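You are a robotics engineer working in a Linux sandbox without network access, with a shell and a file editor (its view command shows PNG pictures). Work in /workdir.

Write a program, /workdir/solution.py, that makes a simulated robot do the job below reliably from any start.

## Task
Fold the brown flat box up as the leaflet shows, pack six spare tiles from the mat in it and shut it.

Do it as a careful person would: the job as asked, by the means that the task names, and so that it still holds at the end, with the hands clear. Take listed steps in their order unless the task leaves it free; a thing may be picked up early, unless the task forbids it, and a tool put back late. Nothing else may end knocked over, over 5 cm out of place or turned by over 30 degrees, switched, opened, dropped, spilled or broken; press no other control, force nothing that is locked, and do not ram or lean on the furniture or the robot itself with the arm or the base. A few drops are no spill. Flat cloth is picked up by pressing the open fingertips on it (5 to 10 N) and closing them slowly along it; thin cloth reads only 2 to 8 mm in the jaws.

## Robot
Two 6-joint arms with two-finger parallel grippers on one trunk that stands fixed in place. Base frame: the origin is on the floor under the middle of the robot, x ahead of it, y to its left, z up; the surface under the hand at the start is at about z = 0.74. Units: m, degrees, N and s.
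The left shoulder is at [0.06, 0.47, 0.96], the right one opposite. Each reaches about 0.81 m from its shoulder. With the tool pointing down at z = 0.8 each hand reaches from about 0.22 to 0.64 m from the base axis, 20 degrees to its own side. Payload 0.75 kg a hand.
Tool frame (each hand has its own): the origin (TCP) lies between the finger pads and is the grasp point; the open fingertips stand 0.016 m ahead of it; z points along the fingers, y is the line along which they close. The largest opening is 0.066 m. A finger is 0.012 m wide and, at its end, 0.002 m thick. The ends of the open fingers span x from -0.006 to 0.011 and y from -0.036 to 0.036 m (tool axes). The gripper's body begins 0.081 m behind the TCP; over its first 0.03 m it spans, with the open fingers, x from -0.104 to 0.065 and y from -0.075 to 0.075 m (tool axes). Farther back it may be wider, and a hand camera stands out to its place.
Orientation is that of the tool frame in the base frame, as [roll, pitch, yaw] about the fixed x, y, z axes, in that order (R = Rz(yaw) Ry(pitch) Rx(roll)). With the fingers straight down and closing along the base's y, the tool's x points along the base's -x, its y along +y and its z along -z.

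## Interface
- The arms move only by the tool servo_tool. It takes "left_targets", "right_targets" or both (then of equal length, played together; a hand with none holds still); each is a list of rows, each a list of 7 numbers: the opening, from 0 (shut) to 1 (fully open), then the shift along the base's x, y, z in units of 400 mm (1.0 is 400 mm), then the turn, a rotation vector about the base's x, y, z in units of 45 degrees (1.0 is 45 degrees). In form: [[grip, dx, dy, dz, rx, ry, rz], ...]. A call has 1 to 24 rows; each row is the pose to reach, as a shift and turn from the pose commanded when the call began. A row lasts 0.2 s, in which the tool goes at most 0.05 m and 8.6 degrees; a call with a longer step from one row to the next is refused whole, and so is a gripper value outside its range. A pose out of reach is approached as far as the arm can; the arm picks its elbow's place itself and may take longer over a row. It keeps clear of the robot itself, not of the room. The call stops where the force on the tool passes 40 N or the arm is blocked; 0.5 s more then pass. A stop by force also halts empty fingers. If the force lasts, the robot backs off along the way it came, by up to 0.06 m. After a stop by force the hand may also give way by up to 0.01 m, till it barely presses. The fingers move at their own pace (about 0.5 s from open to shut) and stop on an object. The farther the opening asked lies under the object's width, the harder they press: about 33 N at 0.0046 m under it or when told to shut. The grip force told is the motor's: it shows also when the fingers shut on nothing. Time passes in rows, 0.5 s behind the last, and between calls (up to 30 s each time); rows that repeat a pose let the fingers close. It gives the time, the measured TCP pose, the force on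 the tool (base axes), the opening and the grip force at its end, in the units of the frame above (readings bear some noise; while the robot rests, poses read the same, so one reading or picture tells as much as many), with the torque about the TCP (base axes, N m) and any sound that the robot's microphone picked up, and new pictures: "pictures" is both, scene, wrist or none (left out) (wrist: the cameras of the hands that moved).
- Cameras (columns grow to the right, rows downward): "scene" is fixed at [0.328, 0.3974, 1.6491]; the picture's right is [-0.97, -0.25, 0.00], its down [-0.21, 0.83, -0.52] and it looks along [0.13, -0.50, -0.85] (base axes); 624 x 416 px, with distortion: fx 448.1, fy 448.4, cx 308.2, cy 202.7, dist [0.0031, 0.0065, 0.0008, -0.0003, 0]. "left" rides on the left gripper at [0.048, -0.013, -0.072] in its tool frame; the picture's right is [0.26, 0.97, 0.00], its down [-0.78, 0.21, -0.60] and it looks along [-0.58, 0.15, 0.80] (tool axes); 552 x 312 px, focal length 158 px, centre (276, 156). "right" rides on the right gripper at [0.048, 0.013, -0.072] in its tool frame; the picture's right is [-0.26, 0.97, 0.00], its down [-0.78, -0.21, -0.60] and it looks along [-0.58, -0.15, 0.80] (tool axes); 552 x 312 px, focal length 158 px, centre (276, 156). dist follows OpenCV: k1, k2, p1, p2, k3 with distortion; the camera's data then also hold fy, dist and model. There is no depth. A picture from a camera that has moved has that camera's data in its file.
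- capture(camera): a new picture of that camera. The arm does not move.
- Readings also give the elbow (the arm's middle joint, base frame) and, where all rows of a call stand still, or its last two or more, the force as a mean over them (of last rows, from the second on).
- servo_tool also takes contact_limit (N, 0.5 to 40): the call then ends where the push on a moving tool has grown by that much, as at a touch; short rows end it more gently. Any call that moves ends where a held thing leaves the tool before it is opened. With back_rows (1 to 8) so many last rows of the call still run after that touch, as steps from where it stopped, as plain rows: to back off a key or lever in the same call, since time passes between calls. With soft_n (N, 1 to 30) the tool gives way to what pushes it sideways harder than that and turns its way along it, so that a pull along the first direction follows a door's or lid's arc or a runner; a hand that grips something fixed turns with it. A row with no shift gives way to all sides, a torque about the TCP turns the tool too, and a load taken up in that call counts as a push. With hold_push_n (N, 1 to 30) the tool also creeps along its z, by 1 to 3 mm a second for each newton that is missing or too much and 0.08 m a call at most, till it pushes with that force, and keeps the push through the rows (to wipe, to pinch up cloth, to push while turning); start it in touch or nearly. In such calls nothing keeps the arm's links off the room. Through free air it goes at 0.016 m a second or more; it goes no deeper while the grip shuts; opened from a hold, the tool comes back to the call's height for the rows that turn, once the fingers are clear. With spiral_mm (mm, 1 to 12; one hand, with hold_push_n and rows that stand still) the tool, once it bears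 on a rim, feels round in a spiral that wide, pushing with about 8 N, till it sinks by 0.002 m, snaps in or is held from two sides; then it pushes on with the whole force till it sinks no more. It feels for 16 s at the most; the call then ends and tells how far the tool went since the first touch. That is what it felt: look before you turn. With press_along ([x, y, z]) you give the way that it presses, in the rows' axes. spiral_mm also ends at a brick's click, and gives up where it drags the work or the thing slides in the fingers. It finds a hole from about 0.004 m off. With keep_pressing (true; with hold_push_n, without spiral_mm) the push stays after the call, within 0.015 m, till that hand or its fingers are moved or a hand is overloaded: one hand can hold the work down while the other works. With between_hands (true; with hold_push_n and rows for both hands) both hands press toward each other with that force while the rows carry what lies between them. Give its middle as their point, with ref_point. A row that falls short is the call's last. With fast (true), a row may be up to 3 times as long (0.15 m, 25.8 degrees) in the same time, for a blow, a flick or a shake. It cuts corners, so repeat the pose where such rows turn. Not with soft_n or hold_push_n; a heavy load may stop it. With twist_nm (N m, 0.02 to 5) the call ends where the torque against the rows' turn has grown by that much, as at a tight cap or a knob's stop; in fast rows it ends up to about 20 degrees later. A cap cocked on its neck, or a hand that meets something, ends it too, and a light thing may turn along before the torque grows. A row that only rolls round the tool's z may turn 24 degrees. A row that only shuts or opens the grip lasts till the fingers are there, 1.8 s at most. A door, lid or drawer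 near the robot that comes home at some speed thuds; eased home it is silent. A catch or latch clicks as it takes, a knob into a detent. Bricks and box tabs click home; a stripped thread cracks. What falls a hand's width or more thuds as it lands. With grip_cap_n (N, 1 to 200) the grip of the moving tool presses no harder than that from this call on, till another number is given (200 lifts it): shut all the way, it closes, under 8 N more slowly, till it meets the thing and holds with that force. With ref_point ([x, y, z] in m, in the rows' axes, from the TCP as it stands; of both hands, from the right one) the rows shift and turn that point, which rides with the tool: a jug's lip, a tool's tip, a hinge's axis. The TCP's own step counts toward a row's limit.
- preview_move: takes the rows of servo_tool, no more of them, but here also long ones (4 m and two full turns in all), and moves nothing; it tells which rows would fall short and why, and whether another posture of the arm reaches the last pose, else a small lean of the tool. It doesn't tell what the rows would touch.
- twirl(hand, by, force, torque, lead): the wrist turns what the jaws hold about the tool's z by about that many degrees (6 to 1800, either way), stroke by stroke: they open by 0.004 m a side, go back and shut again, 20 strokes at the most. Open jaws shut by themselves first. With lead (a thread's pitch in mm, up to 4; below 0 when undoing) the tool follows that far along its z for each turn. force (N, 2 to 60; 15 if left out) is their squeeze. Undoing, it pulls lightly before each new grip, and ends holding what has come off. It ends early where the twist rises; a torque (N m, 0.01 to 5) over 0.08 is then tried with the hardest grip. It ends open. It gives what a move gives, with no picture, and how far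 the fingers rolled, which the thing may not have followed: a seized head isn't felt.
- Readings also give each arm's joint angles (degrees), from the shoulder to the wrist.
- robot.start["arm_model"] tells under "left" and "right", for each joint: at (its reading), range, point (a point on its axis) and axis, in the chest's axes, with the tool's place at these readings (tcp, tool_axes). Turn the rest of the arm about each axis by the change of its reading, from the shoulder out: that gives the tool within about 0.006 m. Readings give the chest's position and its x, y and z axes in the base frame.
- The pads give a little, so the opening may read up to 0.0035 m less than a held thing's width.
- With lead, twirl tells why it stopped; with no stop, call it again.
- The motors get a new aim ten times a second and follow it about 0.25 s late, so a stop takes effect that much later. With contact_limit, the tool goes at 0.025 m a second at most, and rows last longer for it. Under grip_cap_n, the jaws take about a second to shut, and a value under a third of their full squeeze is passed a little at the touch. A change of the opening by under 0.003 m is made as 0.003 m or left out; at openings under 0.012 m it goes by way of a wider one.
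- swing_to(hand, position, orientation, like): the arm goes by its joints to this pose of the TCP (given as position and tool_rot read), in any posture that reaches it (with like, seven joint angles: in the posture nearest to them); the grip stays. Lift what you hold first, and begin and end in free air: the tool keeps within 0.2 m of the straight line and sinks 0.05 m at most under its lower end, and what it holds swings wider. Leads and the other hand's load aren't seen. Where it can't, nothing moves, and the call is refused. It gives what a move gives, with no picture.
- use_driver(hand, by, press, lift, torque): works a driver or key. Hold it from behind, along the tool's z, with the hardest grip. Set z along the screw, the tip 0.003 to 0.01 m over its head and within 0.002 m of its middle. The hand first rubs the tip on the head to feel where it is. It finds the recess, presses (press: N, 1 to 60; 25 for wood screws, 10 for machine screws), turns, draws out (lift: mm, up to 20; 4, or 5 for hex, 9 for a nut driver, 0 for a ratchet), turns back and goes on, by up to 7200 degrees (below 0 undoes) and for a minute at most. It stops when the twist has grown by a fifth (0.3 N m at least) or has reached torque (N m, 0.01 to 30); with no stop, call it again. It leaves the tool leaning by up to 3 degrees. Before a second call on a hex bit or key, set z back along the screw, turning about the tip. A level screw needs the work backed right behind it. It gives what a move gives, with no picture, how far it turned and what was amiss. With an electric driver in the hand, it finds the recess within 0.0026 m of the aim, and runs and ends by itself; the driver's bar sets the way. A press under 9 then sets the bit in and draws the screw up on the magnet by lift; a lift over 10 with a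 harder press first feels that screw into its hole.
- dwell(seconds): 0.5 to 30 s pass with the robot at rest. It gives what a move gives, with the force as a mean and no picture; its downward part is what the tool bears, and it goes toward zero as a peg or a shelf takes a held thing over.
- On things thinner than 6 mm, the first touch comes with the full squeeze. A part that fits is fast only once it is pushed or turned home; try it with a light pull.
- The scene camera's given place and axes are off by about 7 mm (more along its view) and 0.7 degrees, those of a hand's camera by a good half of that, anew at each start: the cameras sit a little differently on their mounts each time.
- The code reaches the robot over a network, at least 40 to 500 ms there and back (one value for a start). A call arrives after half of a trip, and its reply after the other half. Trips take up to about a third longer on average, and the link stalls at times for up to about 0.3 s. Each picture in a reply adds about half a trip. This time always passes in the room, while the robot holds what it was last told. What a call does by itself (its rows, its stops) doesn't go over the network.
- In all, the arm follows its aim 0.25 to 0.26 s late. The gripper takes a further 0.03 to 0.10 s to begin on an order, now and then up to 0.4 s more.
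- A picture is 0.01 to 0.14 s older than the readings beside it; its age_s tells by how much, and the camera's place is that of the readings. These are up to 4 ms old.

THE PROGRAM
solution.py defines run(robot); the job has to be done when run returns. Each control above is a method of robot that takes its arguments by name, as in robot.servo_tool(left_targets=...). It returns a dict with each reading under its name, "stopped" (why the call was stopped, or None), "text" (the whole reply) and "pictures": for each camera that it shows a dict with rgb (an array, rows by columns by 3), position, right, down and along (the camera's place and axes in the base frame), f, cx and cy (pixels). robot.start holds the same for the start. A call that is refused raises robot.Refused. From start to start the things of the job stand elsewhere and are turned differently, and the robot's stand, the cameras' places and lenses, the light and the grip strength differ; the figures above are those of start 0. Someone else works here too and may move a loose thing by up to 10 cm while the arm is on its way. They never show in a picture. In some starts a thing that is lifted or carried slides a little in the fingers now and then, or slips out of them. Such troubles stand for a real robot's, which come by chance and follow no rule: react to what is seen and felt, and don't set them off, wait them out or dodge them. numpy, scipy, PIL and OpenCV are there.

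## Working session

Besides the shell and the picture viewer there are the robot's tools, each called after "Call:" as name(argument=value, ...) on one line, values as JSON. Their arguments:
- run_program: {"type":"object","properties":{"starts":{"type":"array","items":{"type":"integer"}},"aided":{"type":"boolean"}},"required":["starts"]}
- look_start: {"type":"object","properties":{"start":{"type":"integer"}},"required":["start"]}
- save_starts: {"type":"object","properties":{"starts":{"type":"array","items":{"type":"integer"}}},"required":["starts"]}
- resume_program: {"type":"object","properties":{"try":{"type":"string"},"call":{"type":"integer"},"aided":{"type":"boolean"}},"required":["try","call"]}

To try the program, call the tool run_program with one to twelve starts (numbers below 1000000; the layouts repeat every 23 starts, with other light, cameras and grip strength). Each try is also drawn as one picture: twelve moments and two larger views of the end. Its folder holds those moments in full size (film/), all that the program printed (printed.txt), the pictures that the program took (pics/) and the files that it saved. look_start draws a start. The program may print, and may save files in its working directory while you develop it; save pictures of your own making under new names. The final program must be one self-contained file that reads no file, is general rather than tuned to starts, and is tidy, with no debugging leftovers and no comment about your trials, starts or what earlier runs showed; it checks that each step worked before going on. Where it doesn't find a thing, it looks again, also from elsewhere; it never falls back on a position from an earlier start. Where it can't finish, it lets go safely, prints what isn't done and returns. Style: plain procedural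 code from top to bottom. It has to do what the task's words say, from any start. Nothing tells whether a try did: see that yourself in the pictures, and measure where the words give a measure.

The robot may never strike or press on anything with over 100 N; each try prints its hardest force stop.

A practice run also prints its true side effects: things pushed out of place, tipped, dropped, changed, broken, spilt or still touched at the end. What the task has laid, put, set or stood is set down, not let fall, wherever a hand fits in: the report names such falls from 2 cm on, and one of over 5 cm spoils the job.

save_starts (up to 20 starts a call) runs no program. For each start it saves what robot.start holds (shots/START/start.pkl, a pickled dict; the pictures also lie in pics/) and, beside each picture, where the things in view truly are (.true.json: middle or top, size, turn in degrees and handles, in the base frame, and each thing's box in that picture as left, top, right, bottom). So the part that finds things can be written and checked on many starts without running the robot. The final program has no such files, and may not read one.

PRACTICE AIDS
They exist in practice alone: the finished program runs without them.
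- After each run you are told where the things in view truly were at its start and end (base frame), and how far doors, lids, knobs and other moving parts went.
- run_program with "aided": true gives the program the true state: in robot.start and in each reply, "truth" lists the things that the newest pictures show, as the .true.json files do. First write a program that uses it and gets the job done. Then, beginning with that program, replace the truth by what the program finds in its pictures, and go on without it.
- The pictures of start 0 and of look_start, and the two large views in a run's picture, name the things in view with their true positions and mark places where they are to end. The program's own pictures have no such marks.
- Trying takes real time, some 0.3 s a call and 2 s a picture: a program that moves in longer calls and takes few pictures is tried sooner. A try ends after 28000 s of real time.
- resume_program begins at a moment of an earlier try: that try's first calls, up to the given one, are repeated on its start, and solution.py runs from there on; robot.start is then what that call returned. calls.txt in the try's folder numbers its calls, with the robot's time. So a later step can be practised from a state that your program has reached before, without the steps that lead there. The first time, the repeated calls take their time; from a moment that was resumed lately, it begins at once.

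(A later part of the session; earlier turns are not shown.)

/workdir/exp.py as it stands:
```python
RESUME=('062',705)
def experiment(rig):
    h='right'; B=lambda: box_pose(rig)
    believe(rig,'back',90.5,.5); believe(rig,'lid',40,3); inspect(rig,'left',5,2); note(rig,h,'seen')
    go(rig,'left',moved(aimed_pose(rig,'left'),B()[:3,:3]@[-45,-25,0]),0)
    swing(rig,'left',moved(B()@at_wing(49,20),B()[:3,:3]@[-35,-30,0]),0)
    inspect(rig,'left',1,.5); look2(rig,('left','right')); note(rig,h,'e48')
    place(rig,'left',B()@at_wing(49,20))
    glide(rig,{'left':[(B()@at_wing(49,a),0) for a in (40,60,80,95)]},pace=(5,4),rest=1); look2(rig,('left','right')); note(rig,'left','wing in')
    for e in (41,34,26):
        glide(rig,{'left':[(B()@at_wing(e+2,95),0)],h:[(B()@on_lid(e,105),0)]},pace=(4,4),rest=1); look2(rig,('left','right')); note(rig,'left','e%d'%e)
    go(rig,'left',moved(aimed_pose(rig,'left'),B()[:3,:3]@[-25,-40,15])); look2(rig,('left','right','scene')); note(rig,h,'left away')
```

```bash
cd /workdir; ls; wc -l src/*.py exp.py; cat mk.sh; cat src/a_vis.py
```

```text
__pycache__
c_job_old.py
d5.pkl
dbg.py
exp.py
exp_main.py
exp_ratchet.py
fits.py
geo0.py
kin.py
lib0.py
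mk.sh
model0.py
pics
runs
scan.py
scan2.py
scan3.py
scan4.py
scan5.py
scan6.py
sheet.py
shots
solution.py
src
start0
t1.py
t10.py
t11.py
t2.py
t3.py
t4.py
t5.py
t6.py
t7.py
t8.py
t9.py
tools.py
v
vis.py
  244 src/a_vis.py
  424 src/b_rig.py
  406 src/c_job.py
  130 src/d_tiles.py
   83 src/dev.py
   59 src/e_lid.py
   12 exp.py
 1358 total
cd /workdir; cat src/[a-z]_*.py src/dev.py ${1:-exp.py} > solution.py; python3 -c "import solution"
import cv2
import numpy as np
from scipy.ndimage import gaussian_filter1d
from scipy.spatial.transform import Rotation

MM = 0.001
THICK = 3.0


def turn(vector):
    return Rotation.from_rotvec(np.radians(vector)).as_matrix()


def frame(place=(0, 0, 0), axes=None):
    T = np.eye(4)
    T[:3, 3] = place
    if axes is not None:
        T[:3, :3] = axes
    return T


def apply(T, points):
    return np.asarray(points) @ T[:3, :3].T + T[:3, 3]


def mirrored(half):
    return half + [(-x, y) for x, y in half[::-1]]


# name: parent, hinge point, hinge axis, outline (mm, on the flat blank)
PANELS = {
    'base': (None, None, None, mirrored([(101.5, -74), (101.5, 74)])),
    'front': ('base', (0, -74), (-1, 0), mirrored([(101.5, -117.2), (101.5, -74)])),
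    'rim': ('front', (0, -117.2), (-1, 0), mirrored([(97.5, -124), (97.5, -117.2)])),
    'inner': ('rim', (0, -124), (-1, 0), mirrored([(95.5, -165), (97.5, -124)])),
    'back': ('base', (0, 74), (1, 0), mirrored([(101.5, 74), (101.5, 117.3)])),
    'lid': ('back', (0, 117.3), (1, 0), mirrored([(96.9, 117.3), (96.9, 255.3)])),
    'tuck': ('lid', (0, 255.3), (1, 0), mirrored([(93, 255.3), (81, 289.5)])),
}
for _s, _n in ((1, 'R'), (-1, 'L')):
    for _k, _p, _at, _ax, _o in (
            ('side', 'base', (101.5, 0), (0, -_s), [(101.5, -70.7), (145, -70.7), (145, 70.7), (101.5, 70.7)]),
            ('fear', 'side' + _n, (124, -70.7), (-1, 0), [(104.7, -125), (133, -125), (142, -107), (142, -70.7), (104.7, -70.7)]),
            ('bear', 'side' + _n, (124, 70.7), (1, 0), [(105, 70.7), (143.5, 70.7), (143.5, 101), (133, 120.5), (105, 120.5)]),
            ('wing', 'lid', (96.9, 186), (0, -_s), [(96.9, 123), (105, 126.5), (115, 137), (124.5, 152), (130, 163), (130, 235), (96.9, 249)])):
        PANELS[_k + _n] = (_p, (_s * _at[0], _at[1]), _ax, [(_s * x, y) for x, y in _o][::_s])
NAMES = list(PANELS)


def panel_frames(angles):
    """Each panel's frame in the box frame (mm; origin on the table under the middle of the base)."""
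    out = {}
    for name, (parent, at, axis, _) in PANELS.items():
        if parent is None:
            out[name] = frame((0, 0, THICK / 2))
        else:
            R = turn(np.array([*axis, 0.0]) * angles.get(name, 0.0))
            out[name] = out[parent] @ frame(np.array([*at, 0]) - R @ [*at, 0], R)
    return out


def on_hinge(name, point):
    parent, at, axis, outline = PANELS[name]
    if parent is None:
        return False
    along = np.array(outline) @ axis
    off = (np.array(outline) - at) @ (axis[1], -axis[0])
    span = along[np.abs(off) < 0.1]
    return abs((point - at) @ (axis[1], -axis[0])) < 0.1 and span.min() <= point @ axis <= span.max()


def build_pieces(length=14.0):
    rows = []
    for index, (name, (parent, at, axis, outline)) in enumerate(PANELS.items()):
        corners = np.array(outline, float)
        for a, b in zip(corners, np.roll(corners, -1, 0)):
            size = np.linalg.norm(b - a)
            count = int(round(size / length))
            for k in range(count):
                middle = a + (b - a) * (k + 0.5) / count
                if any(on_hinge(c, middle) for c in PANELS if PANELS[c][0] == name):
                    continue
                way = (b - a) / size
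                rows.append([index, on_hinge(name, middle), *middle, *way, 0.4 * size / count])
    return np.array(rows)


PIECES = build_pieces()


def project(picture, local):
    """Pixels of points given in the camera's frame."""
    depth = np.maximum(local[..., 2], 1e-3)
    x, y = local[..., 0] / depth, local[..., 1] / depth
    if picture.get('dist') is not None:
        k1, k2, p1, p2, k3 = picture['dist']
        r = np.minimum(x * x + y * y, 2.0)
        s = 1 + k1 * r + k2 * r * r + k3 * r ** 3
        x, y = x * s + 2 * p1 * x * y + p2 * (r + 2 * x * x), y * s + p1 * (r + 2 * y * y) + 2 * p2 * x * y
    return np.stack([picture['cx'] + picture['f'] * x, picture['cy'] + picture.get('fy', picture['f']) * y], -1) - 0.5


def camera_frame(picture):
    axes = Rotation.from_matrix(np.c_[picture['right'], picture['down'], picture['along']]).as_matrix()
    return frame(np.array(picture['position']) / MM, axes)


def prepare(picture):
    """Log colours, and where the picture shows something other than the black robot."""
    rgb = picture['rgb'].astype(np.float32)
    soft = cv2.GaussianBlur(rgb, (0, 0), 1.2) + 3
    grey, warmth = soft.mean(2), np.log(soft[..., 0] / soft[..., 2])
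    bright = np.percentile(grey, 85)
    dark = (grey < 0.45 * bright) & (warmth < min(np.median(warmth[grey < np.percentile(grey, 12)]), 0.45) + 0.2)
    dark = cv2.dilate(cv2.morphologyEx(dark.astype(np.uint8), cv2.MORPH_OPEN, np.ones((7, 7), np.uint8)), np.ones((7, 7), np.uint8))
    return np.dstack([np.log(rgb + 10), 1.0 - dark]).astype(np.float32)


def hidden(points, eye, frames):
    """Which points (box frame) lie behind a panel as seen from the eye."""
    out = np.zeros(len(points), bool)
    for name, T in frames.items():
        back = np.linalg.inv(T)
        p, e = apply(back, points), apply(back, eye)
        crossing = (p[:, 2] * e[2] < 0) & (np.abs(p[:, 2]) > 2.2)
        hit = p[:, :2] + (e[:2] - p[:, :2]) * (p[:, 2] / np.where(crossing, p[:, 2] - e[2], 1))[:, None]
        corners = np.array(PANELS[name][3], float)
        ways = np.roll(corners, -1, 0) - corners
        ways /= np.linalg.norm(ways, axis=1)[:, None]
        inside = ways[:, 0] * (hit[:, None, 1] - corners[:, 1]) - ways[:, 1] * (hit[:, None, 0] - corners[:, 0])
        out |= crossing & (inside > -2).all(1)
    return out


def line_evidence(picture, image, view, angles, reach):
    """For each visible piece of a crease or edge: how much the picture looks like it, at offsets across it."""
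    frames = panel_frames(angles)
    eye = np.linalg.inv(view)[:3, 3]
    index = PIECES[:, 0].astype(int)
    T = np.array([frames[n] for n in NAMES])[index]
    crease = PIECES[:, 1] > 0
    zeros = np.zeros(len(PIECES))
    flat = np.c_[PIECES[:, 2:4], zeros]
    middle = np.einsum('nij,nj->ni', T[:, :3, :3], flat) + T[:, :3, 3]
    way = np.einsum('nij,nj->ni', T[:, :3, :2], PIECES[:, 4:6])
    up = T[:, :3, 2]
    outward = np.cross(way, up)
    sight = eye - middle
    distance = np.linalg.norm(sight, axis=1)
    sight /= distance[:, None]
    facing = np.sign((sight * up).sum(1))
    pixels = lambda p: project(picture, apply(view, p))
    centre = pixels(middle)
    along = pixels(middle + way) - centre
    across = along[:, ::-1] * (1, -1) / np.maximum(np.linalg.norm(along, axis=1), 1e-9)[:, None]
    spread = ((pixels(middle + outward) - centre) * across).sum(1)
    across *= np.where(spread < 0, -1, 1)[:, None]
    spread = np.abs(spread)
    rim = np.abs(((pixels(middle + up) - centre) * across).sum(1)) * THICK * ((sight * outward).sum(1) > 0)
    band = ~crease & (rim > 0.8)
    flat[:, 2] = np.where(band, 0, facing * THICK / 2)
    middle = middle + up * flat[:, 2:]
    centre = pixels(middle)
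    depth = apply(view, middle)[:, 2]
    height, width = image.shape[:2]
    keep = ((depth > 15) & (centre[:, 0] > 3) & (centre[:, 0] < width - 4) & (centre[:, 1] > 3) & (centre[:, 1] < height - 4)
            & ~hidden(middle, eye, frames) & (band | (spread > 0.25)))
    step = np.maximum(0.5, 0.5 * picture['f'] / np.maximum(depth, 15))
    half = int(reach / 0.5) + 12
    offsets = np.arange(-half, half + 1)
    grid = (centre[keep, None, None] + along[keep, None, None] * (PIECES[keep, 6, None] * np.linspace(-1, 1, 9))[:, None, :, None]
            + across[keep, None, None] * (step[keep, None] * offsets)[:, :, None, None]).astype(np.float32)
    if not keep.any():
        return None
    strips = cv2.remap(image, grid.reshape(len(grid), -1, 2), None, cv2.INTER_LINEAR).reshape(len(grid), -1, 9, 4).mean(2)
    scores = []
    for strip, is_crease, is_band, px, wide, thick in zip(strips, crease[keep], band[keep], step[keep], spread[keep], rim[keep]):
        grey = strip[:, :3].mean(1)
        if is_crease:
            sigma = max(1.9 * wide, 1.0) / px
            score = gaussian_filter1d(grey, sigma, order=2, truncate=6) * sigma ** 2 / 0.02
        elif is_band:
            sigma = max(0.5 * thick, 0.8) / px
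            score = gaussian_filter1d(grey, sigma, order=2, truncate=6) * sigma ** 2 / 0.08
        else:
            sigma = max(0.9 / px, 1.0)
            score = np.linalg.norm(gaussian_filter1d(strip[:, :3], sigma, axis=0, order=1), axis=1) * sigma / 0.08
        seen = cv2.erode(strip[:, 3:], np.ones((2 * int(2 * sigma) + 1, 1), np.uint8))[:, 0] > 0.99
        score = np.maximum(score, 0)
        scores.append(np.where(seen, score / np.sqrt(1 + score ** 2), np.nan))
    return dict(index=index[keep], flat=flat[keep], centre=centre[keep], across=across[keep], step=step[keep],
                score=np.array(scores), offsets=offsets, crease=crease[keep], band=band[keep])


def piece_offsets(picture, view, angles, found):
    frames = panel_frames(angles)
    T = np.array([view @ frames[n] for n in NAMES])[found['index']]
    local = np.einsum('nij,nj->ni', T[:, :3, :3], found['flat']) + T[:, :3, 3]
    return ((project(picture, local) - found['centre']) * found['across']).sum(1) / found['step']


def fit_lines(picture, image, model, covariance, reach=24.0):
    """The parameters (prior: zero mean, this covariance) at which model(parameters) = (view, angles) suits the picture best."""
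    count = len(covariance)
    prior = np.linalg.inv(covariance)
    x = np.zeros(count)
    rng = np.random.default_rng(0)
    for stage, span in enumerate((reach, min(reach, 10.0), 4.0)):
        found = line_evidence(picture, image, *model(x), span)
        if found is None:
            return None
        steps = 0.02 * np.sqrt(np.diag(covariance))
        J = np.array([piece_offsets(picture, *model(x + e), found) / e.sum() for e in np.diag(steps)]).T
        offsets, seen = found['offsets'], ~np.isnan(found['score'])
        score = np.where(seen, found['score'], 0.15)
        rows = np.arange(len(J))
        tries = np.zeros((1, count))
        for blur in ((7, 5, 3, 2), (4, 2.5, 1.5), (1.5, 1))[stage]:
            smooth = gaussian_filter1d(score, blur, axis=1, mode='constant', cval=0.15)
            smooth = smooth - gaussian_filter1d(score, 3 * blur + 4, axis=1, mode='constant', cval=0.15) * 0.7
            local = np.linalg.inv(prior + J.T @ J / len(J) * count / (2.0 * blur) ** 2)
            if stage == 0 and len(tries) == 1:
                tries = rng.multivariate_normal(-x, 1.5 * covariance, 4000)
            for _ in range(3):
                tries = np.vstack([tries, tries[rng.integers(len(tries), size=1200)]
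                                   + rng.multivariate_normal(np.zeros(count), local, 1200) * rng.uniform(0.2, 1, (1200, 1))])
                at = np.clip(np.rint(tries @ J.T).astype(int) - offsets[0], 0, len(offsets) - 1)
                value = smooth[rows, at].sum(1) - 0.12 * np.einsum('ni,ij,nj->n', tries + x, prior, tries + x)
                tries = tries[np.argsort(-value)[:40 if stage == 0 else 12]]
        dx = tries[0]
        if stage == 2:
            for width in (3, 2.5, 2, 2):
                belief = np.where(seen, score, 0) ** 4 * np.exp(-0.5 * ((offsets - (J @ dx)[:, None]) / width) ** 2)
                mass = belief.sum(1)
                peak = (belief * offsets).sum(1) / (mass + 1e-9)
                weight = mass / (mass + 0.15) / 1.5 ** 2
                information = (J.T * weight) @ J
                dx = np.linalg.solve(prior + information, (J.T * weight) @ peak - prior @ x)
        x = x + dx
    at = np.clip(np.rint(J @ dx).astype(int) - offsets[0], 0, len(offsets) - 1)
    usable = seen[rows, at]
    return dict(x=x, information=information, spread=np.linalg.inv(prior + information), used=int(usable.sum()),
                quality=float(score[rows, at][usable].mean()) if usable.any() else 0.0, found=found, hit=np.where(usable, score[rows, at], np.nan),
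                residual=(peak - J @ dx), weight=weight)
```

```bash
cd /workdir; cat src/b_rig.py
```

```text
# ---------------------------------------------------------------- arms
import re
from types import SimpleNamespace

HANDS = ('left', 'right')
JOINTS = [0, 1, 3, 4, 5, 6]
FULL_GAP = 66.0
TABLE = 740.0
TIP = np.array([2.8, 0, 16.0])
DOWN = np.diag([-1.0, 1, -1])
# How far the tool trails its command: per joint by friction, by the hand's weight and by chance, then a fixed offset.
TRAIL = {'left': [0.18, 1.35, 0.55, 0.17, 0.22, 0.17, 0, -0.2, -0.1, -0.7, 0, 0] + [0] * 6 + [0, 0, -5, -0.4, 0.9, 0],
         'right': [0.2, 1.05, 0.5, 0.2, 0.25, 0.3, 0, -0.3, -0.1, -0.65, 0, 0] + [0] * 6 + [0, 0, -11, 1.3, 0.9, 0]}
TRAIL_SPREAD = np.array([0.04, 0.15, 0.08, 0.05, 0.05, 0.06, 0, 0.2, 0.2, 0.2, 0.4, 0] + [0.08, 0.2, 0.25, 0.2, 0.2, 0.2] + [1.5, 1.5, 4, 0.3, 0.3, 0.3])
CHANCE = np.arange(12, 18)
PLATFORM = (180.0, 840.0)
HULL = np.array([(x * w, y * h, z) for x in (-1, 1) for y in (-1, 1) for w, h, z in ((5, 36, 16), (22, 56, -25), (22, 62, -70), (35, 75, -100), (40, 40, -190))]
                + [(-104, y, z) for y in (-25, 25) for z in (-85, -125)])
STIFFNESS = np.array([200, 220, 250, 40, 80, 12.0])


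class Unfinished(Exception):
    pass


def rotvec(R):
    return np.degrees(Rotation.from_matrix(R).as_rotvec())


def unit(v):
    v = np.asarray(v, float)
    return v / np.linalg.norm(v)


def difference(A, B):
    """Shift and turn that take pose B to pose A."""
    return np.r_[A[:3, 3] - B[:3, 3], rotvec(A[:3, :3] @ B[:3, :3].T)]


def moved(T, step):
    step = np.r_[step, 0, 0, 0]
    return frame(T[:3, 3] + step[:3], turn(step[3:6]) @ T[:3, :3])


def forward(arm, q):
    """The tool's pose, the Jacobian (per radian) and the joints' places."""
    R, t, points, axes = np.eye(3), np.zeros(3), [], []
    for point, axis, spin in zip(arm.points, arm.axes, turn(arm.axes * (q - arm.at)[:, None])):
        points.append(R @ point + t)
        axes.append(R @ axis)
        t, R = t + R @ (point - spin @ point), R @ spin
    T = frame(t, R) @ arm.tool
    points, axes = np.array(points), np.array(axes)
    return T, np.vstack([np.cross(axes, T[:3, 3] - points).T, axes.T]), points


def inverse(arm, T, q, rounds=25):
    """Joint angles near q for this pose, and by how many mm they miss it."""
    weight = np.array([1, 1, 1, 200, 200, 200.0])
    for _ in range(rounds):
        now, J, _ = forward(arm, q)
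        miss = difference(T, now) * [1, 1, 1, *np.radians(weight[3:])]
        if np.abs(miss).max() < 0.01:
            break
        J = J * weight[:, None]
        step = np.linalg.solve(J.T @ J + 10 * np.eye(6), J.T @ miss)
        q = np.clip(q + np.degrees(step * min(1, 0.5 / np.abs(step).max())), *arm.limits.T)
    return q, np.linalg.norm(miss)


def posture(arm, T):
    """Elbow-up joint angles for this pose, and by how many mm they miss it."""
    reach = T[:3, 3] - 190 * T[:3, 2] - arm.points[1]
    swing = np.degrees(np.arctan2(-np.sign(arm.points[1][1]) * reach[1], reach[0]))
    best = None
    for roll in (0, 120, -120):
        q, miss = inverse(arm, T, np.array([swing, 35, 90, 0, 55, roll]), 40)
        miss += max(0, abs(q[3]) - 120)
        if best is None or miss < best[1]:
            best = q, miss
        if miss < 0.1:
            break
    return best


def read_pose(reply, hand):
    return frame(np.array(reply[hand + '_position']) / MM, Rotation.from_euler('xyz', reply[hand + '_tool_rot'], degrees=True).as_matrix())


def take_reply(rig, reply):
    rig.reply = reply
    rig.clicks += str(reply.get('heard')).count('click')
    for hand, arm in rig.arms.items():
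        arm.read = read_pose(reply, hand)
        q = inverse(arm, arm.read, np.array(reply[hand + '_joint angles'])[JOINTS], 3)[0]
        change = q - getattr(arm, 'q', q)
        arm.q, arm.change, arm.gap = q, change, reply[hand + '_finger_gap'] / MM
        arm.force = np.array(reply[hand + '_force'])
        kept = np.exp(-np.linalg.norm(change * [1, 1, 1, 1, 1, 0.5]) / 25)
        drift(rig.state, rig.cov, SLOT[hand, 'play'], kept, PLAY)
        drift(arm.trail, arm.trail_cov, CHANCE, kept, TRAIL_SPREAD[CHANCE])


def true_joints(rig, hand, state=None):
    state = rig.state if state is None else state
    return rig.arms[hand].q + state[SLOT[hand, 'joints']] + state[SLOT[hand, 'play']]


def true_pose(rig, hand, state=None):
    return forward(rig.arms[hand], true_joints(rig, hand, state))[0]


# ---------------------------------------------------------------- what is known about the box and the robot's errors
FOLDS = NAMES[1:]
PLAY = np.array([0.12, 0.15, 0.15, 0.3, 0.35, 0.3])
SLOT = {'box': np.arange(6), 'folds': 6 + np.arange(len(FOLDS))}
for _key in [(_h, _k) for _h in HANDS for _k in ('joints', 'play', 'mount')] + [('scene', 'mount')]:
    SLOT[_key] = max(_v.max() for _v in SLOT.values()) + 1 + np.arange(6)
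SLOT.update({_n: 6 + _i for _i, _n in enumerate(FOLDS)})


def drift(state, cov, slot, kept, spread):
    state[slot] *= kept
    cov[slot] *= kept
    cov[:, slot] *= kept
    cov[slot, slot] += (1 - kept ** 2) * np.square(spread)


def believe(rig, name, value, spread):
    drift(rig.state, rig.cov, SLOT[name], 0.0, spread)
    rig.state[SLOT[name]] = value


def doubt(rig, name, spread):
    rig.cov[SLOT[name], SLOT[name]] += np.square(spread)


def box_pose(rig, state=None):
    b = (rig.state if state is None else state)[SLOT['box']]
    return frame(b[:3], turn([b[3], b[4], 0]) @ turn([0, 0, b[5]]))


def fold_angles(rig):
    return dict(zip(FOLDS, rig.state[SLOT['folds']]))


def set_up(robot):
    start = robot.start
    size = SLOT['scene', 'mount'][-1] + 1
    rig = SimpleNamespace(robot=robot, arms={}, state=np.zeros(size), cov=np.zeros((size, size)), mounts={}, carrying=False, clicks=0)
    chest = frame(np.array(start['chest position']) / MM, Rotation.from_matrix(np.array(start['chest axes']).T).as_matrix())
    for hand in HANDS:
        model = start['arm_model'][hand]
        axes = np.array(model['axis'])[JOINTS] @ chest[:3, :3].T
        rig.arms[hand] = SimpleNamespace(
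            at=np.array(model['at'])[JOINTS], limits=np.array(model['range'])[JOINTS],
            points=apply(chest, np.array(model['point'])[JOINTS] / MM), axes=axes / np.linalg.norm(axes, axis=1)[:, None],
            tool=chest @ frame(np.array(model['tcp']) / MM, Rotation.from_matrix(np.array(model['tool_axes']).T).as_matrix()),
            command=read_pose(start, hand), grip=min(FULL_GAP, start[hand + '_finger_gap'] / MM), lag=np.zeros(6),
            trail=np.array(TRAIL[hand], float), trail_cov=np.diag(TRAIL_SPREAD ** 2))
        believe(rig, (hand, 'joints'), 0, [0.6, 0.6, 0.6, 2, 2, 2.5])
        believe(rig, (hand, 'play'), 0, PLAY)
        believe(rig, (hand, 'mount'), 0, [3.5, 3.5, 3.5, 0.3, 0.3, 0.3])
        rig.mounts[hand] = np.linalg.inv(read_pose(start, hand)) @ camera_frame(start['pictures'][hand])
    rig.mounts['scene'] = camera_frame(start['pictures']['scene'])
    believe(rig, ('scene', 'mount'), 0, [7, 7, 12, 0.6, 0.6, 0.6])
    believe(rig, 'folds', 0, 0.01)
    take_reply(rig, start)
    for arm in rig.arms.values():
        arm.aim = arm.q
    return rig


def camera_pose(rig, camera, state=None):
    state = rig.state if state is None else state
    mount = moved(rig.mounts[camera], state[SLOT[camera, 'mount']])
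    return mount if camera == 'scene' else true_pose(rig, camera, state) @ mount


def update(rig, H, x, spread):
    """Take in that H @ state has turned out to be off by x, with this remaining covariance."""
    before = H @ rig.cov @ H.T + 1e-9 * np.eye(len(H))
    gain = np.linalg.solve(before, H @ rig.cov).T
    rig.state += gain @ x
    rig.cov -= gain @ (before - spread) @ gain.T
    rig.cov = (rig.cov + rig.cov.T) / 2


def finger_outline(gap):
    """Points on the outline of the fingers' ends as a hand camera sees them, and the outline's way there."""
    back = np.linspace(2, 26, 9)[:, None]
    edges = [([7.54, gap / 2 + 2.66, 16.2] + back * [0.21, 0.4, -1], [0.21, 0.4, -1]),
             ([-1.91, gap / 2, 16.2] + back * [-0.35, 0.09, -1], [0.35, -0.09, 1]),
             (np.linspace([0, gap / 2, 16.2], [5.5, gap / 2, 16.2], 4), [1, 0, 0])]
    points = np.vstack([p for p, _ in edges])
    ways = np.vstack([np.tile(w, (len(p), 1)) for p, w in edges])
    return np.vstack([points, points * [1, -1, 1]]), np.vstack([ways, ways * [-1, 1, -1]])


def sample(image, pixels):
    grid = pixels.astype(np.float32).reshape(len(pixels), -1, 2)
    return cv2.remap(image, grid, None, cv2.INTER_LINEAR).reshape(pixels.shape[:-1] + image.shape[2:])


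def see_fingers(rig, hand, picture):
    """Finds how the hand camera sits, from the outline of the open fingers."""
    slot = SLOT[hand, 'mount']
    points, ways = finger_outline(rig.arms[hand].gap)
    pixels = lambda x, p=points: project(picture, apply(np.linalg.inv(moved(rig.mounts[hand], rig.state[slot] + x)), p))
    along = pixels(0, points + ways) - pixels(0)
    inward = along[:, ::-1] * [-1, 1] / np.linalg.norm(along, axis=1)[:, None]
    grey = cv2.GaussianBlur(picture['rgb'].astype(np.float32).mean(2), (0, 0), 0.7)
    soft = cv2.GaussianBlur(np.log(grey + 10), (0, 0), 1.3)
    shifts = np.stack(np.meshgrid(np.arange(-25, 26), np.arange(-25, 26)), -1).reshape(-1, 1, 2)
    guesses = [pixels(np.r_[rig.mounts[hand][:3, 2] * d, 0, 0, 0]) + shifts for d in range(-12, 13, 3)]
    values = [np.minimum(sample(soft, g - 2 * inward) - sample(soft, g + 2 * inward), 0.7).mean(1) for g in guesses]
    level, shift = np.unravel_index(np.argmax(values), np.shape(values))
    if values[level][shift] < 0.3:
        return False
    guess, x = guesses[level][shift], np.zeros(6)
    prior = np.linalg.inv(rig.cov[np.ix_(slot, slot)])
    offsets = np.arange(-5, 5.1, 0.25)
    for first in (True, False, False):
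        slope = -np.gradient(sample(grey, guess[:, None] + inward[:, None] * offsets[:, None]), axis=1)
        peak = np.maximum(slope - 0.5 * slope.max(1, keepdims=True), 0)
        edge = guess + inward * ((peak * offsets).sum(1) / (peak.sum(1) + 1e-9))[:, None]
        clear = slope.max(1) > 3
        for k in range(6):
            miss = ((edge - pixels(x)) * inward).sum(1)
            J = np.array([((pixels(x + 0.01 * e) - pixels(x)) * inward).sum(1) / 0.01 for e in np.eye(6)]).T
            weight = clear / 0.4 ** 2 / (1 if first and k == 0 else 1 + (miss / 0.5) ** 2)
            spread = np.linalg.inv(prior + (J.T * weight) @ J)
            x = x + spread @ ((J.T * weight) @ miss - prior @ x)
        guess = pixels(x)
    if (clear & (np.abs(miss) < 0.6)).mean() < 0.7:
        return False
    update(rig, np.eye(len(rig.state))[slot], x, spread)
    return True


def see_box(rig, camera, picture, least=0.35):
    """Fits the box's pose and fold angles to a picture. Returns the fit, or None if the picture does not suit."""
    seen_from = lambda state: np.linalg.inv(box_pose(rig, state)) @ camera_pose(rig, camera, state)
    eye = seen_from(rig.state)
    loose = [name for name in FOLDS if rig.cov[SLOT[name], SLOT[name]] > 0.05]
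    H = np.zeros((6 + len(loose), len(rig.state)))
    own = [SLOT[camera, part] for part in (('mount',) if camera == 'scene' else ('joints', 'play', 'mount'))]
    for k in np.concatenate([SLOT['box']] + own):
        H[:6, k] = difference(seen_from(rig.state + 0.01 * np.eye(len(rig.state))[k]), eye) / 0.01
    for row, name in enumerate(loose):
        H[6 + row, SLOT[name]] = 1
    angles = fold_angles(rig)

    def model(x):
        return np.linalg.inv(moved(eye, x[:6])), {**angles, **{name: angles[name] + d for name, d in zip(loose, x[6:])}}

    fit = fit_lines(picture, prepare(picture), model, H @ rig.cov @ H.T + 1e-6 * np.eye(len(H)))
    if fit is None or fit['used'] < 12 or fit['quality'] < least:
        return None
    update(rig, H, fit['x'], fit['spread'])
    return fit


def look(rig, camera):
    reply = rig.robot.capture(camera=camera)
    return reply['pictures'][camera]


# ---------------------------------------------------------------- motion
def send(rig, rows, **options):
    """Plays rows of (commanded pose, opening in mm) for one or both hands. False if the call was cut short."""
    count, first = len(next(iter(rows.values()))), 0
    while first < count:
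        targets = {}
        for hand, steps in rows.items():
            arm, part = rig.arms[hand], steps[first:first + 22]
            targets[hand + '_targets'] = [[float(np.clip(gap / FULL_GAP, 0, 1)), *(difference(T, arm.command) / [400, 400, 400, 45, 45, 45]).tolist()]
                                          for T, gap in part]
            arm.command, arm.grip = part[-1]
        reply = rig.robot.servo_tool(**targets, **options)
        take_reply(rig, reply)
        if reply['stopped'] and 'left the tool' in reply['stopped'] and not rig.carrying:
            rows = {hand: rows.get(hand, [(arm.command, arm.grip)] * count) for hand, arm in rig.arms.items()}
            first += max(1, int(re.search(r'row (\d+)', reply['stopped']).group(1)) - 1) if first < count - 1 else 0
            for arm in rig.arms.values():
                arm.command = arm.read
        elif reply['stopped'] or 'out of reach' in reply['text']:
            for hand, arm in rig.arms.items():
                if hand in rows or reply['stopped']:
                    arm.command, arm.aim = arm.read, arm.q
                    drift(arm.trail, arm.trail_cov, np.arange(18, 24), 0.0, [8, 8, 8, 1.5, 1.5, 1.5])
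            return False
        else:
            first += 22
    return True


def trail_terms(arm, q):
    T, J, points = forward(arm, q)
    weight = (np.cross(apply(T, (0, 0, -110)) - points, (0, 0, -0.01)) * J[3:].T).sum(1)
    J[:3] = np.radians(J[:3])
    offset = np.eye(6)
    offset[3:, 3:] = T[:3, :3]
    return T, np.hstack([J * arm.lag, J * weight, J, offset])


def bent(T, J, force, at):
    """How far the command has to lie beyond the tool for it to push with this force at this point of it."""
    torque = np.degrees(J[:3]).T @ force + J[3:].T @ np.cross(T[:3, :3] @ at, force)
    return J @ np.degrees(torque * MM / STIFFNESS)


def learn_trail(arm):
    """After a move through free air: learns from how far the tool came to rest off its command."""
    T, H = trail_terms(arm, arm.q)
    J = H[:, CHANCE]
    noise = 0.05 + np.where(arm.change * arm.lag > 0.1, 0, 0.25 * arm.trail[:6])
    gain = np.linalg.solve(H @ arm.trail_cov @ H.T + (J * noise ** 2) @ J.T + 0.01 * np.eye(6), H @ arm.trail_cov).T
    arm.trail = arm.trail + gain @ (difference(arm.command, T) - H @ arm.trail)
    arm.trail_cov = arm.trail_cov - gain @ H @ arm.trail_cov + np.diag(np.isin(np.arange(24), CHANCE) * 0.04 ** 2)
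    arm.aim = arm.q


def play(rig, paths, rest=0, push={}, **options):
    """Plays rows of (motor angles to reach, opening), commanding ahead by each joint's friction and sag."""
    rows = {}
    for hand, path in paths.items():
        arm = rig.arms[hand]
        rows[hand] = []
        for q, gap in path:
            arm.lag = np.clip(arm.lag + (q - arm.aim) / 0.08, -1, 1)
            arm.aim = q
            T, H = trail_terms(arm, q)
            ahead = H @ arm.trail
            if hand in push:
                force, at = push[hand]
                give = bent(T, H[:, CHANCE], unit(force), at)
                parts = unit(force) @ H[:3, CHANCE] * arm.trail[:6]
                ahead += give * (np.linalg.norm(force) + (np.abs(parts).sum() - parts @ arm.lag) / (give[:3] @ unit(force)))
            rows[hand].append((moved(T, ahead), gap))
    count = len(rows[hand])
    fine = {hand: [] for hand in rows}
    for k in range(count):
        last = {hand: fine[hand][-1] if k else (rig.arms[hand].command, rig.arms[hand].grip) for hand in rows}
        steps = {hand: difference(rows[hand][k][0], last[hand][0]) for hand in rows}
        parts = int(max(np.ceil(max(np.linalg.norm(d[:3]) / (7 if push else 45), np.linalg.norm(d[3:]) / 8, 1)) for d in steps.values()))
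        for hand in rows:
            fine[hand] += [(moved(last[hand][0], steps[hand] * (j + 1) / parts), rows[hand][k][1]) for j in range(parts)]
    return send(rig, {hand: steps + steps[-1:] * rest for hand, steps in fine.items()}, **options)


def joint_error(rig, hand):
    return true_joints(rig, hand) - rig.arms[hand].q


def aimed_pose(rig, hand):
    return forward(rig.arms[hand], rig.arms[hand].aim + joint_error(rig, hand))[0]


def glide(rig, keys, pace=(15, 5), **options):
    """Moves the hands on straight lines through keys: for each hand a list of (true pose, opening or None)."""
    now = {hand: (aimed_pose(rig, hand), rig.arms[hand].grip, rig.arms[hand].aim + joint_error(rig, hand)) for hand in keys}
    paths = {hand: [] for hand in keys}
    for k in range(len(next(iter(keys.values())))):
        steps = {hand: difference(keys[hand][k][0], now[hand][0]) for hand in keys}
        count = int(max(np.ceil(max(np.linalg.norm(d[:3]) / pace[0], np.linalg.norm(d[3:]) / pace[1], 1)) for d in steps.values()))
        for hand in keys:
            (T, gap, q), (goal, new_gap) = now[hand], keys[hand][k]
            new_gap = gap if new_gap is None else new_gap
            for j in range(1, count + 1):
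                q, miss = inverse(rig.arms[hand], moved(T, steps[hand] * j / count), q)
                if miss > 8:
                    raise Unfinished('the %s hand cannot reach the work' % hand)
                paths[hand].append((q - joint_error(rig, hand), gap + (new_gap - gap) * j / count))
            now[hand] = goal, new_gap, q
    return play(rig, paths, **options)


def go(rig, hand, T, gap=None, **options):
    return glide(rig, {hand: [(T, gap)]}, **options)


def swing(rig, hand, T, gap=None):
    """Moves through free air by the joints."""
    arm = rig.arms[hand]
    goal, miss = posture(arm, T)
    if miss > 8:
        raise Unfinished('the %s hand cannot reach the work' % hand)
    goal = goal - joint_error(rig, hand)
    count = int(max(2, np.ceil(np.abs((goal - arm.aim) / [4, 4, 4, 6, 6, 7]).max())))
    return play(rig, {hand: [(arm.aim + (goal - arm.aim) * k / count, arm.grip if gap is None else gap) for k in range(1, count + 1)]})


def settle(rig, hand, T, within=1.2, rounds=3):
    """In free air: corrects the command till the tool is truly at this pose."""
    arm = rig.arms[hand]
    for _ in range(rounds):
        learn_trail(arm)
        miss = difference(T, true_pose(rig, hand))
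        if np.linalg.norm(miss[:3]) < within and np.linalg.norm(miss[3:]) < 0.6 * within:
            break
        go(rig, hand, T)


def strain(arm, poses, q=None):
    """How ill a path suits the arm: 0 is easy, 1 is barely possible."""
    q, miss = posture(arm, poses[0]) if q is None else inverse(arm, poses[0], q)
    worst = miss
    for A, B in zip(poses[:1] + poses, poses):
        step = difference(B, A)
        count = int(max(np.linalg.norm(step[:3]) / 40, np.linalg.norm(step[3:]) / 10)) + 1
        for k in range(1, count + 1):
            if worst > 3:
                return worst
            T = moved(A, step * k / count)
            new, miss = inverse(arm, T, q)
            hull = apply(T, HULL)
            miss = max(miss, 1 + np.minimum(PLATFORM[0] - hull[:, 0], PLATFORM[1] - hull[:, 2]).max() / 15)
            room = np.minimum(new - arm.limits[:, 0], arm.limits[:, 1] - new)
            whirl = np.abs(new - q)[3:].max() / max(np.linalg.norm(step[3:]) / count, np.linalg.norm(step[:3]) / count / 4, 1)
            worst, q = max(worst, miss, (6 / (room + 0.1)).max(), whirl / 5), new
    return worst
```

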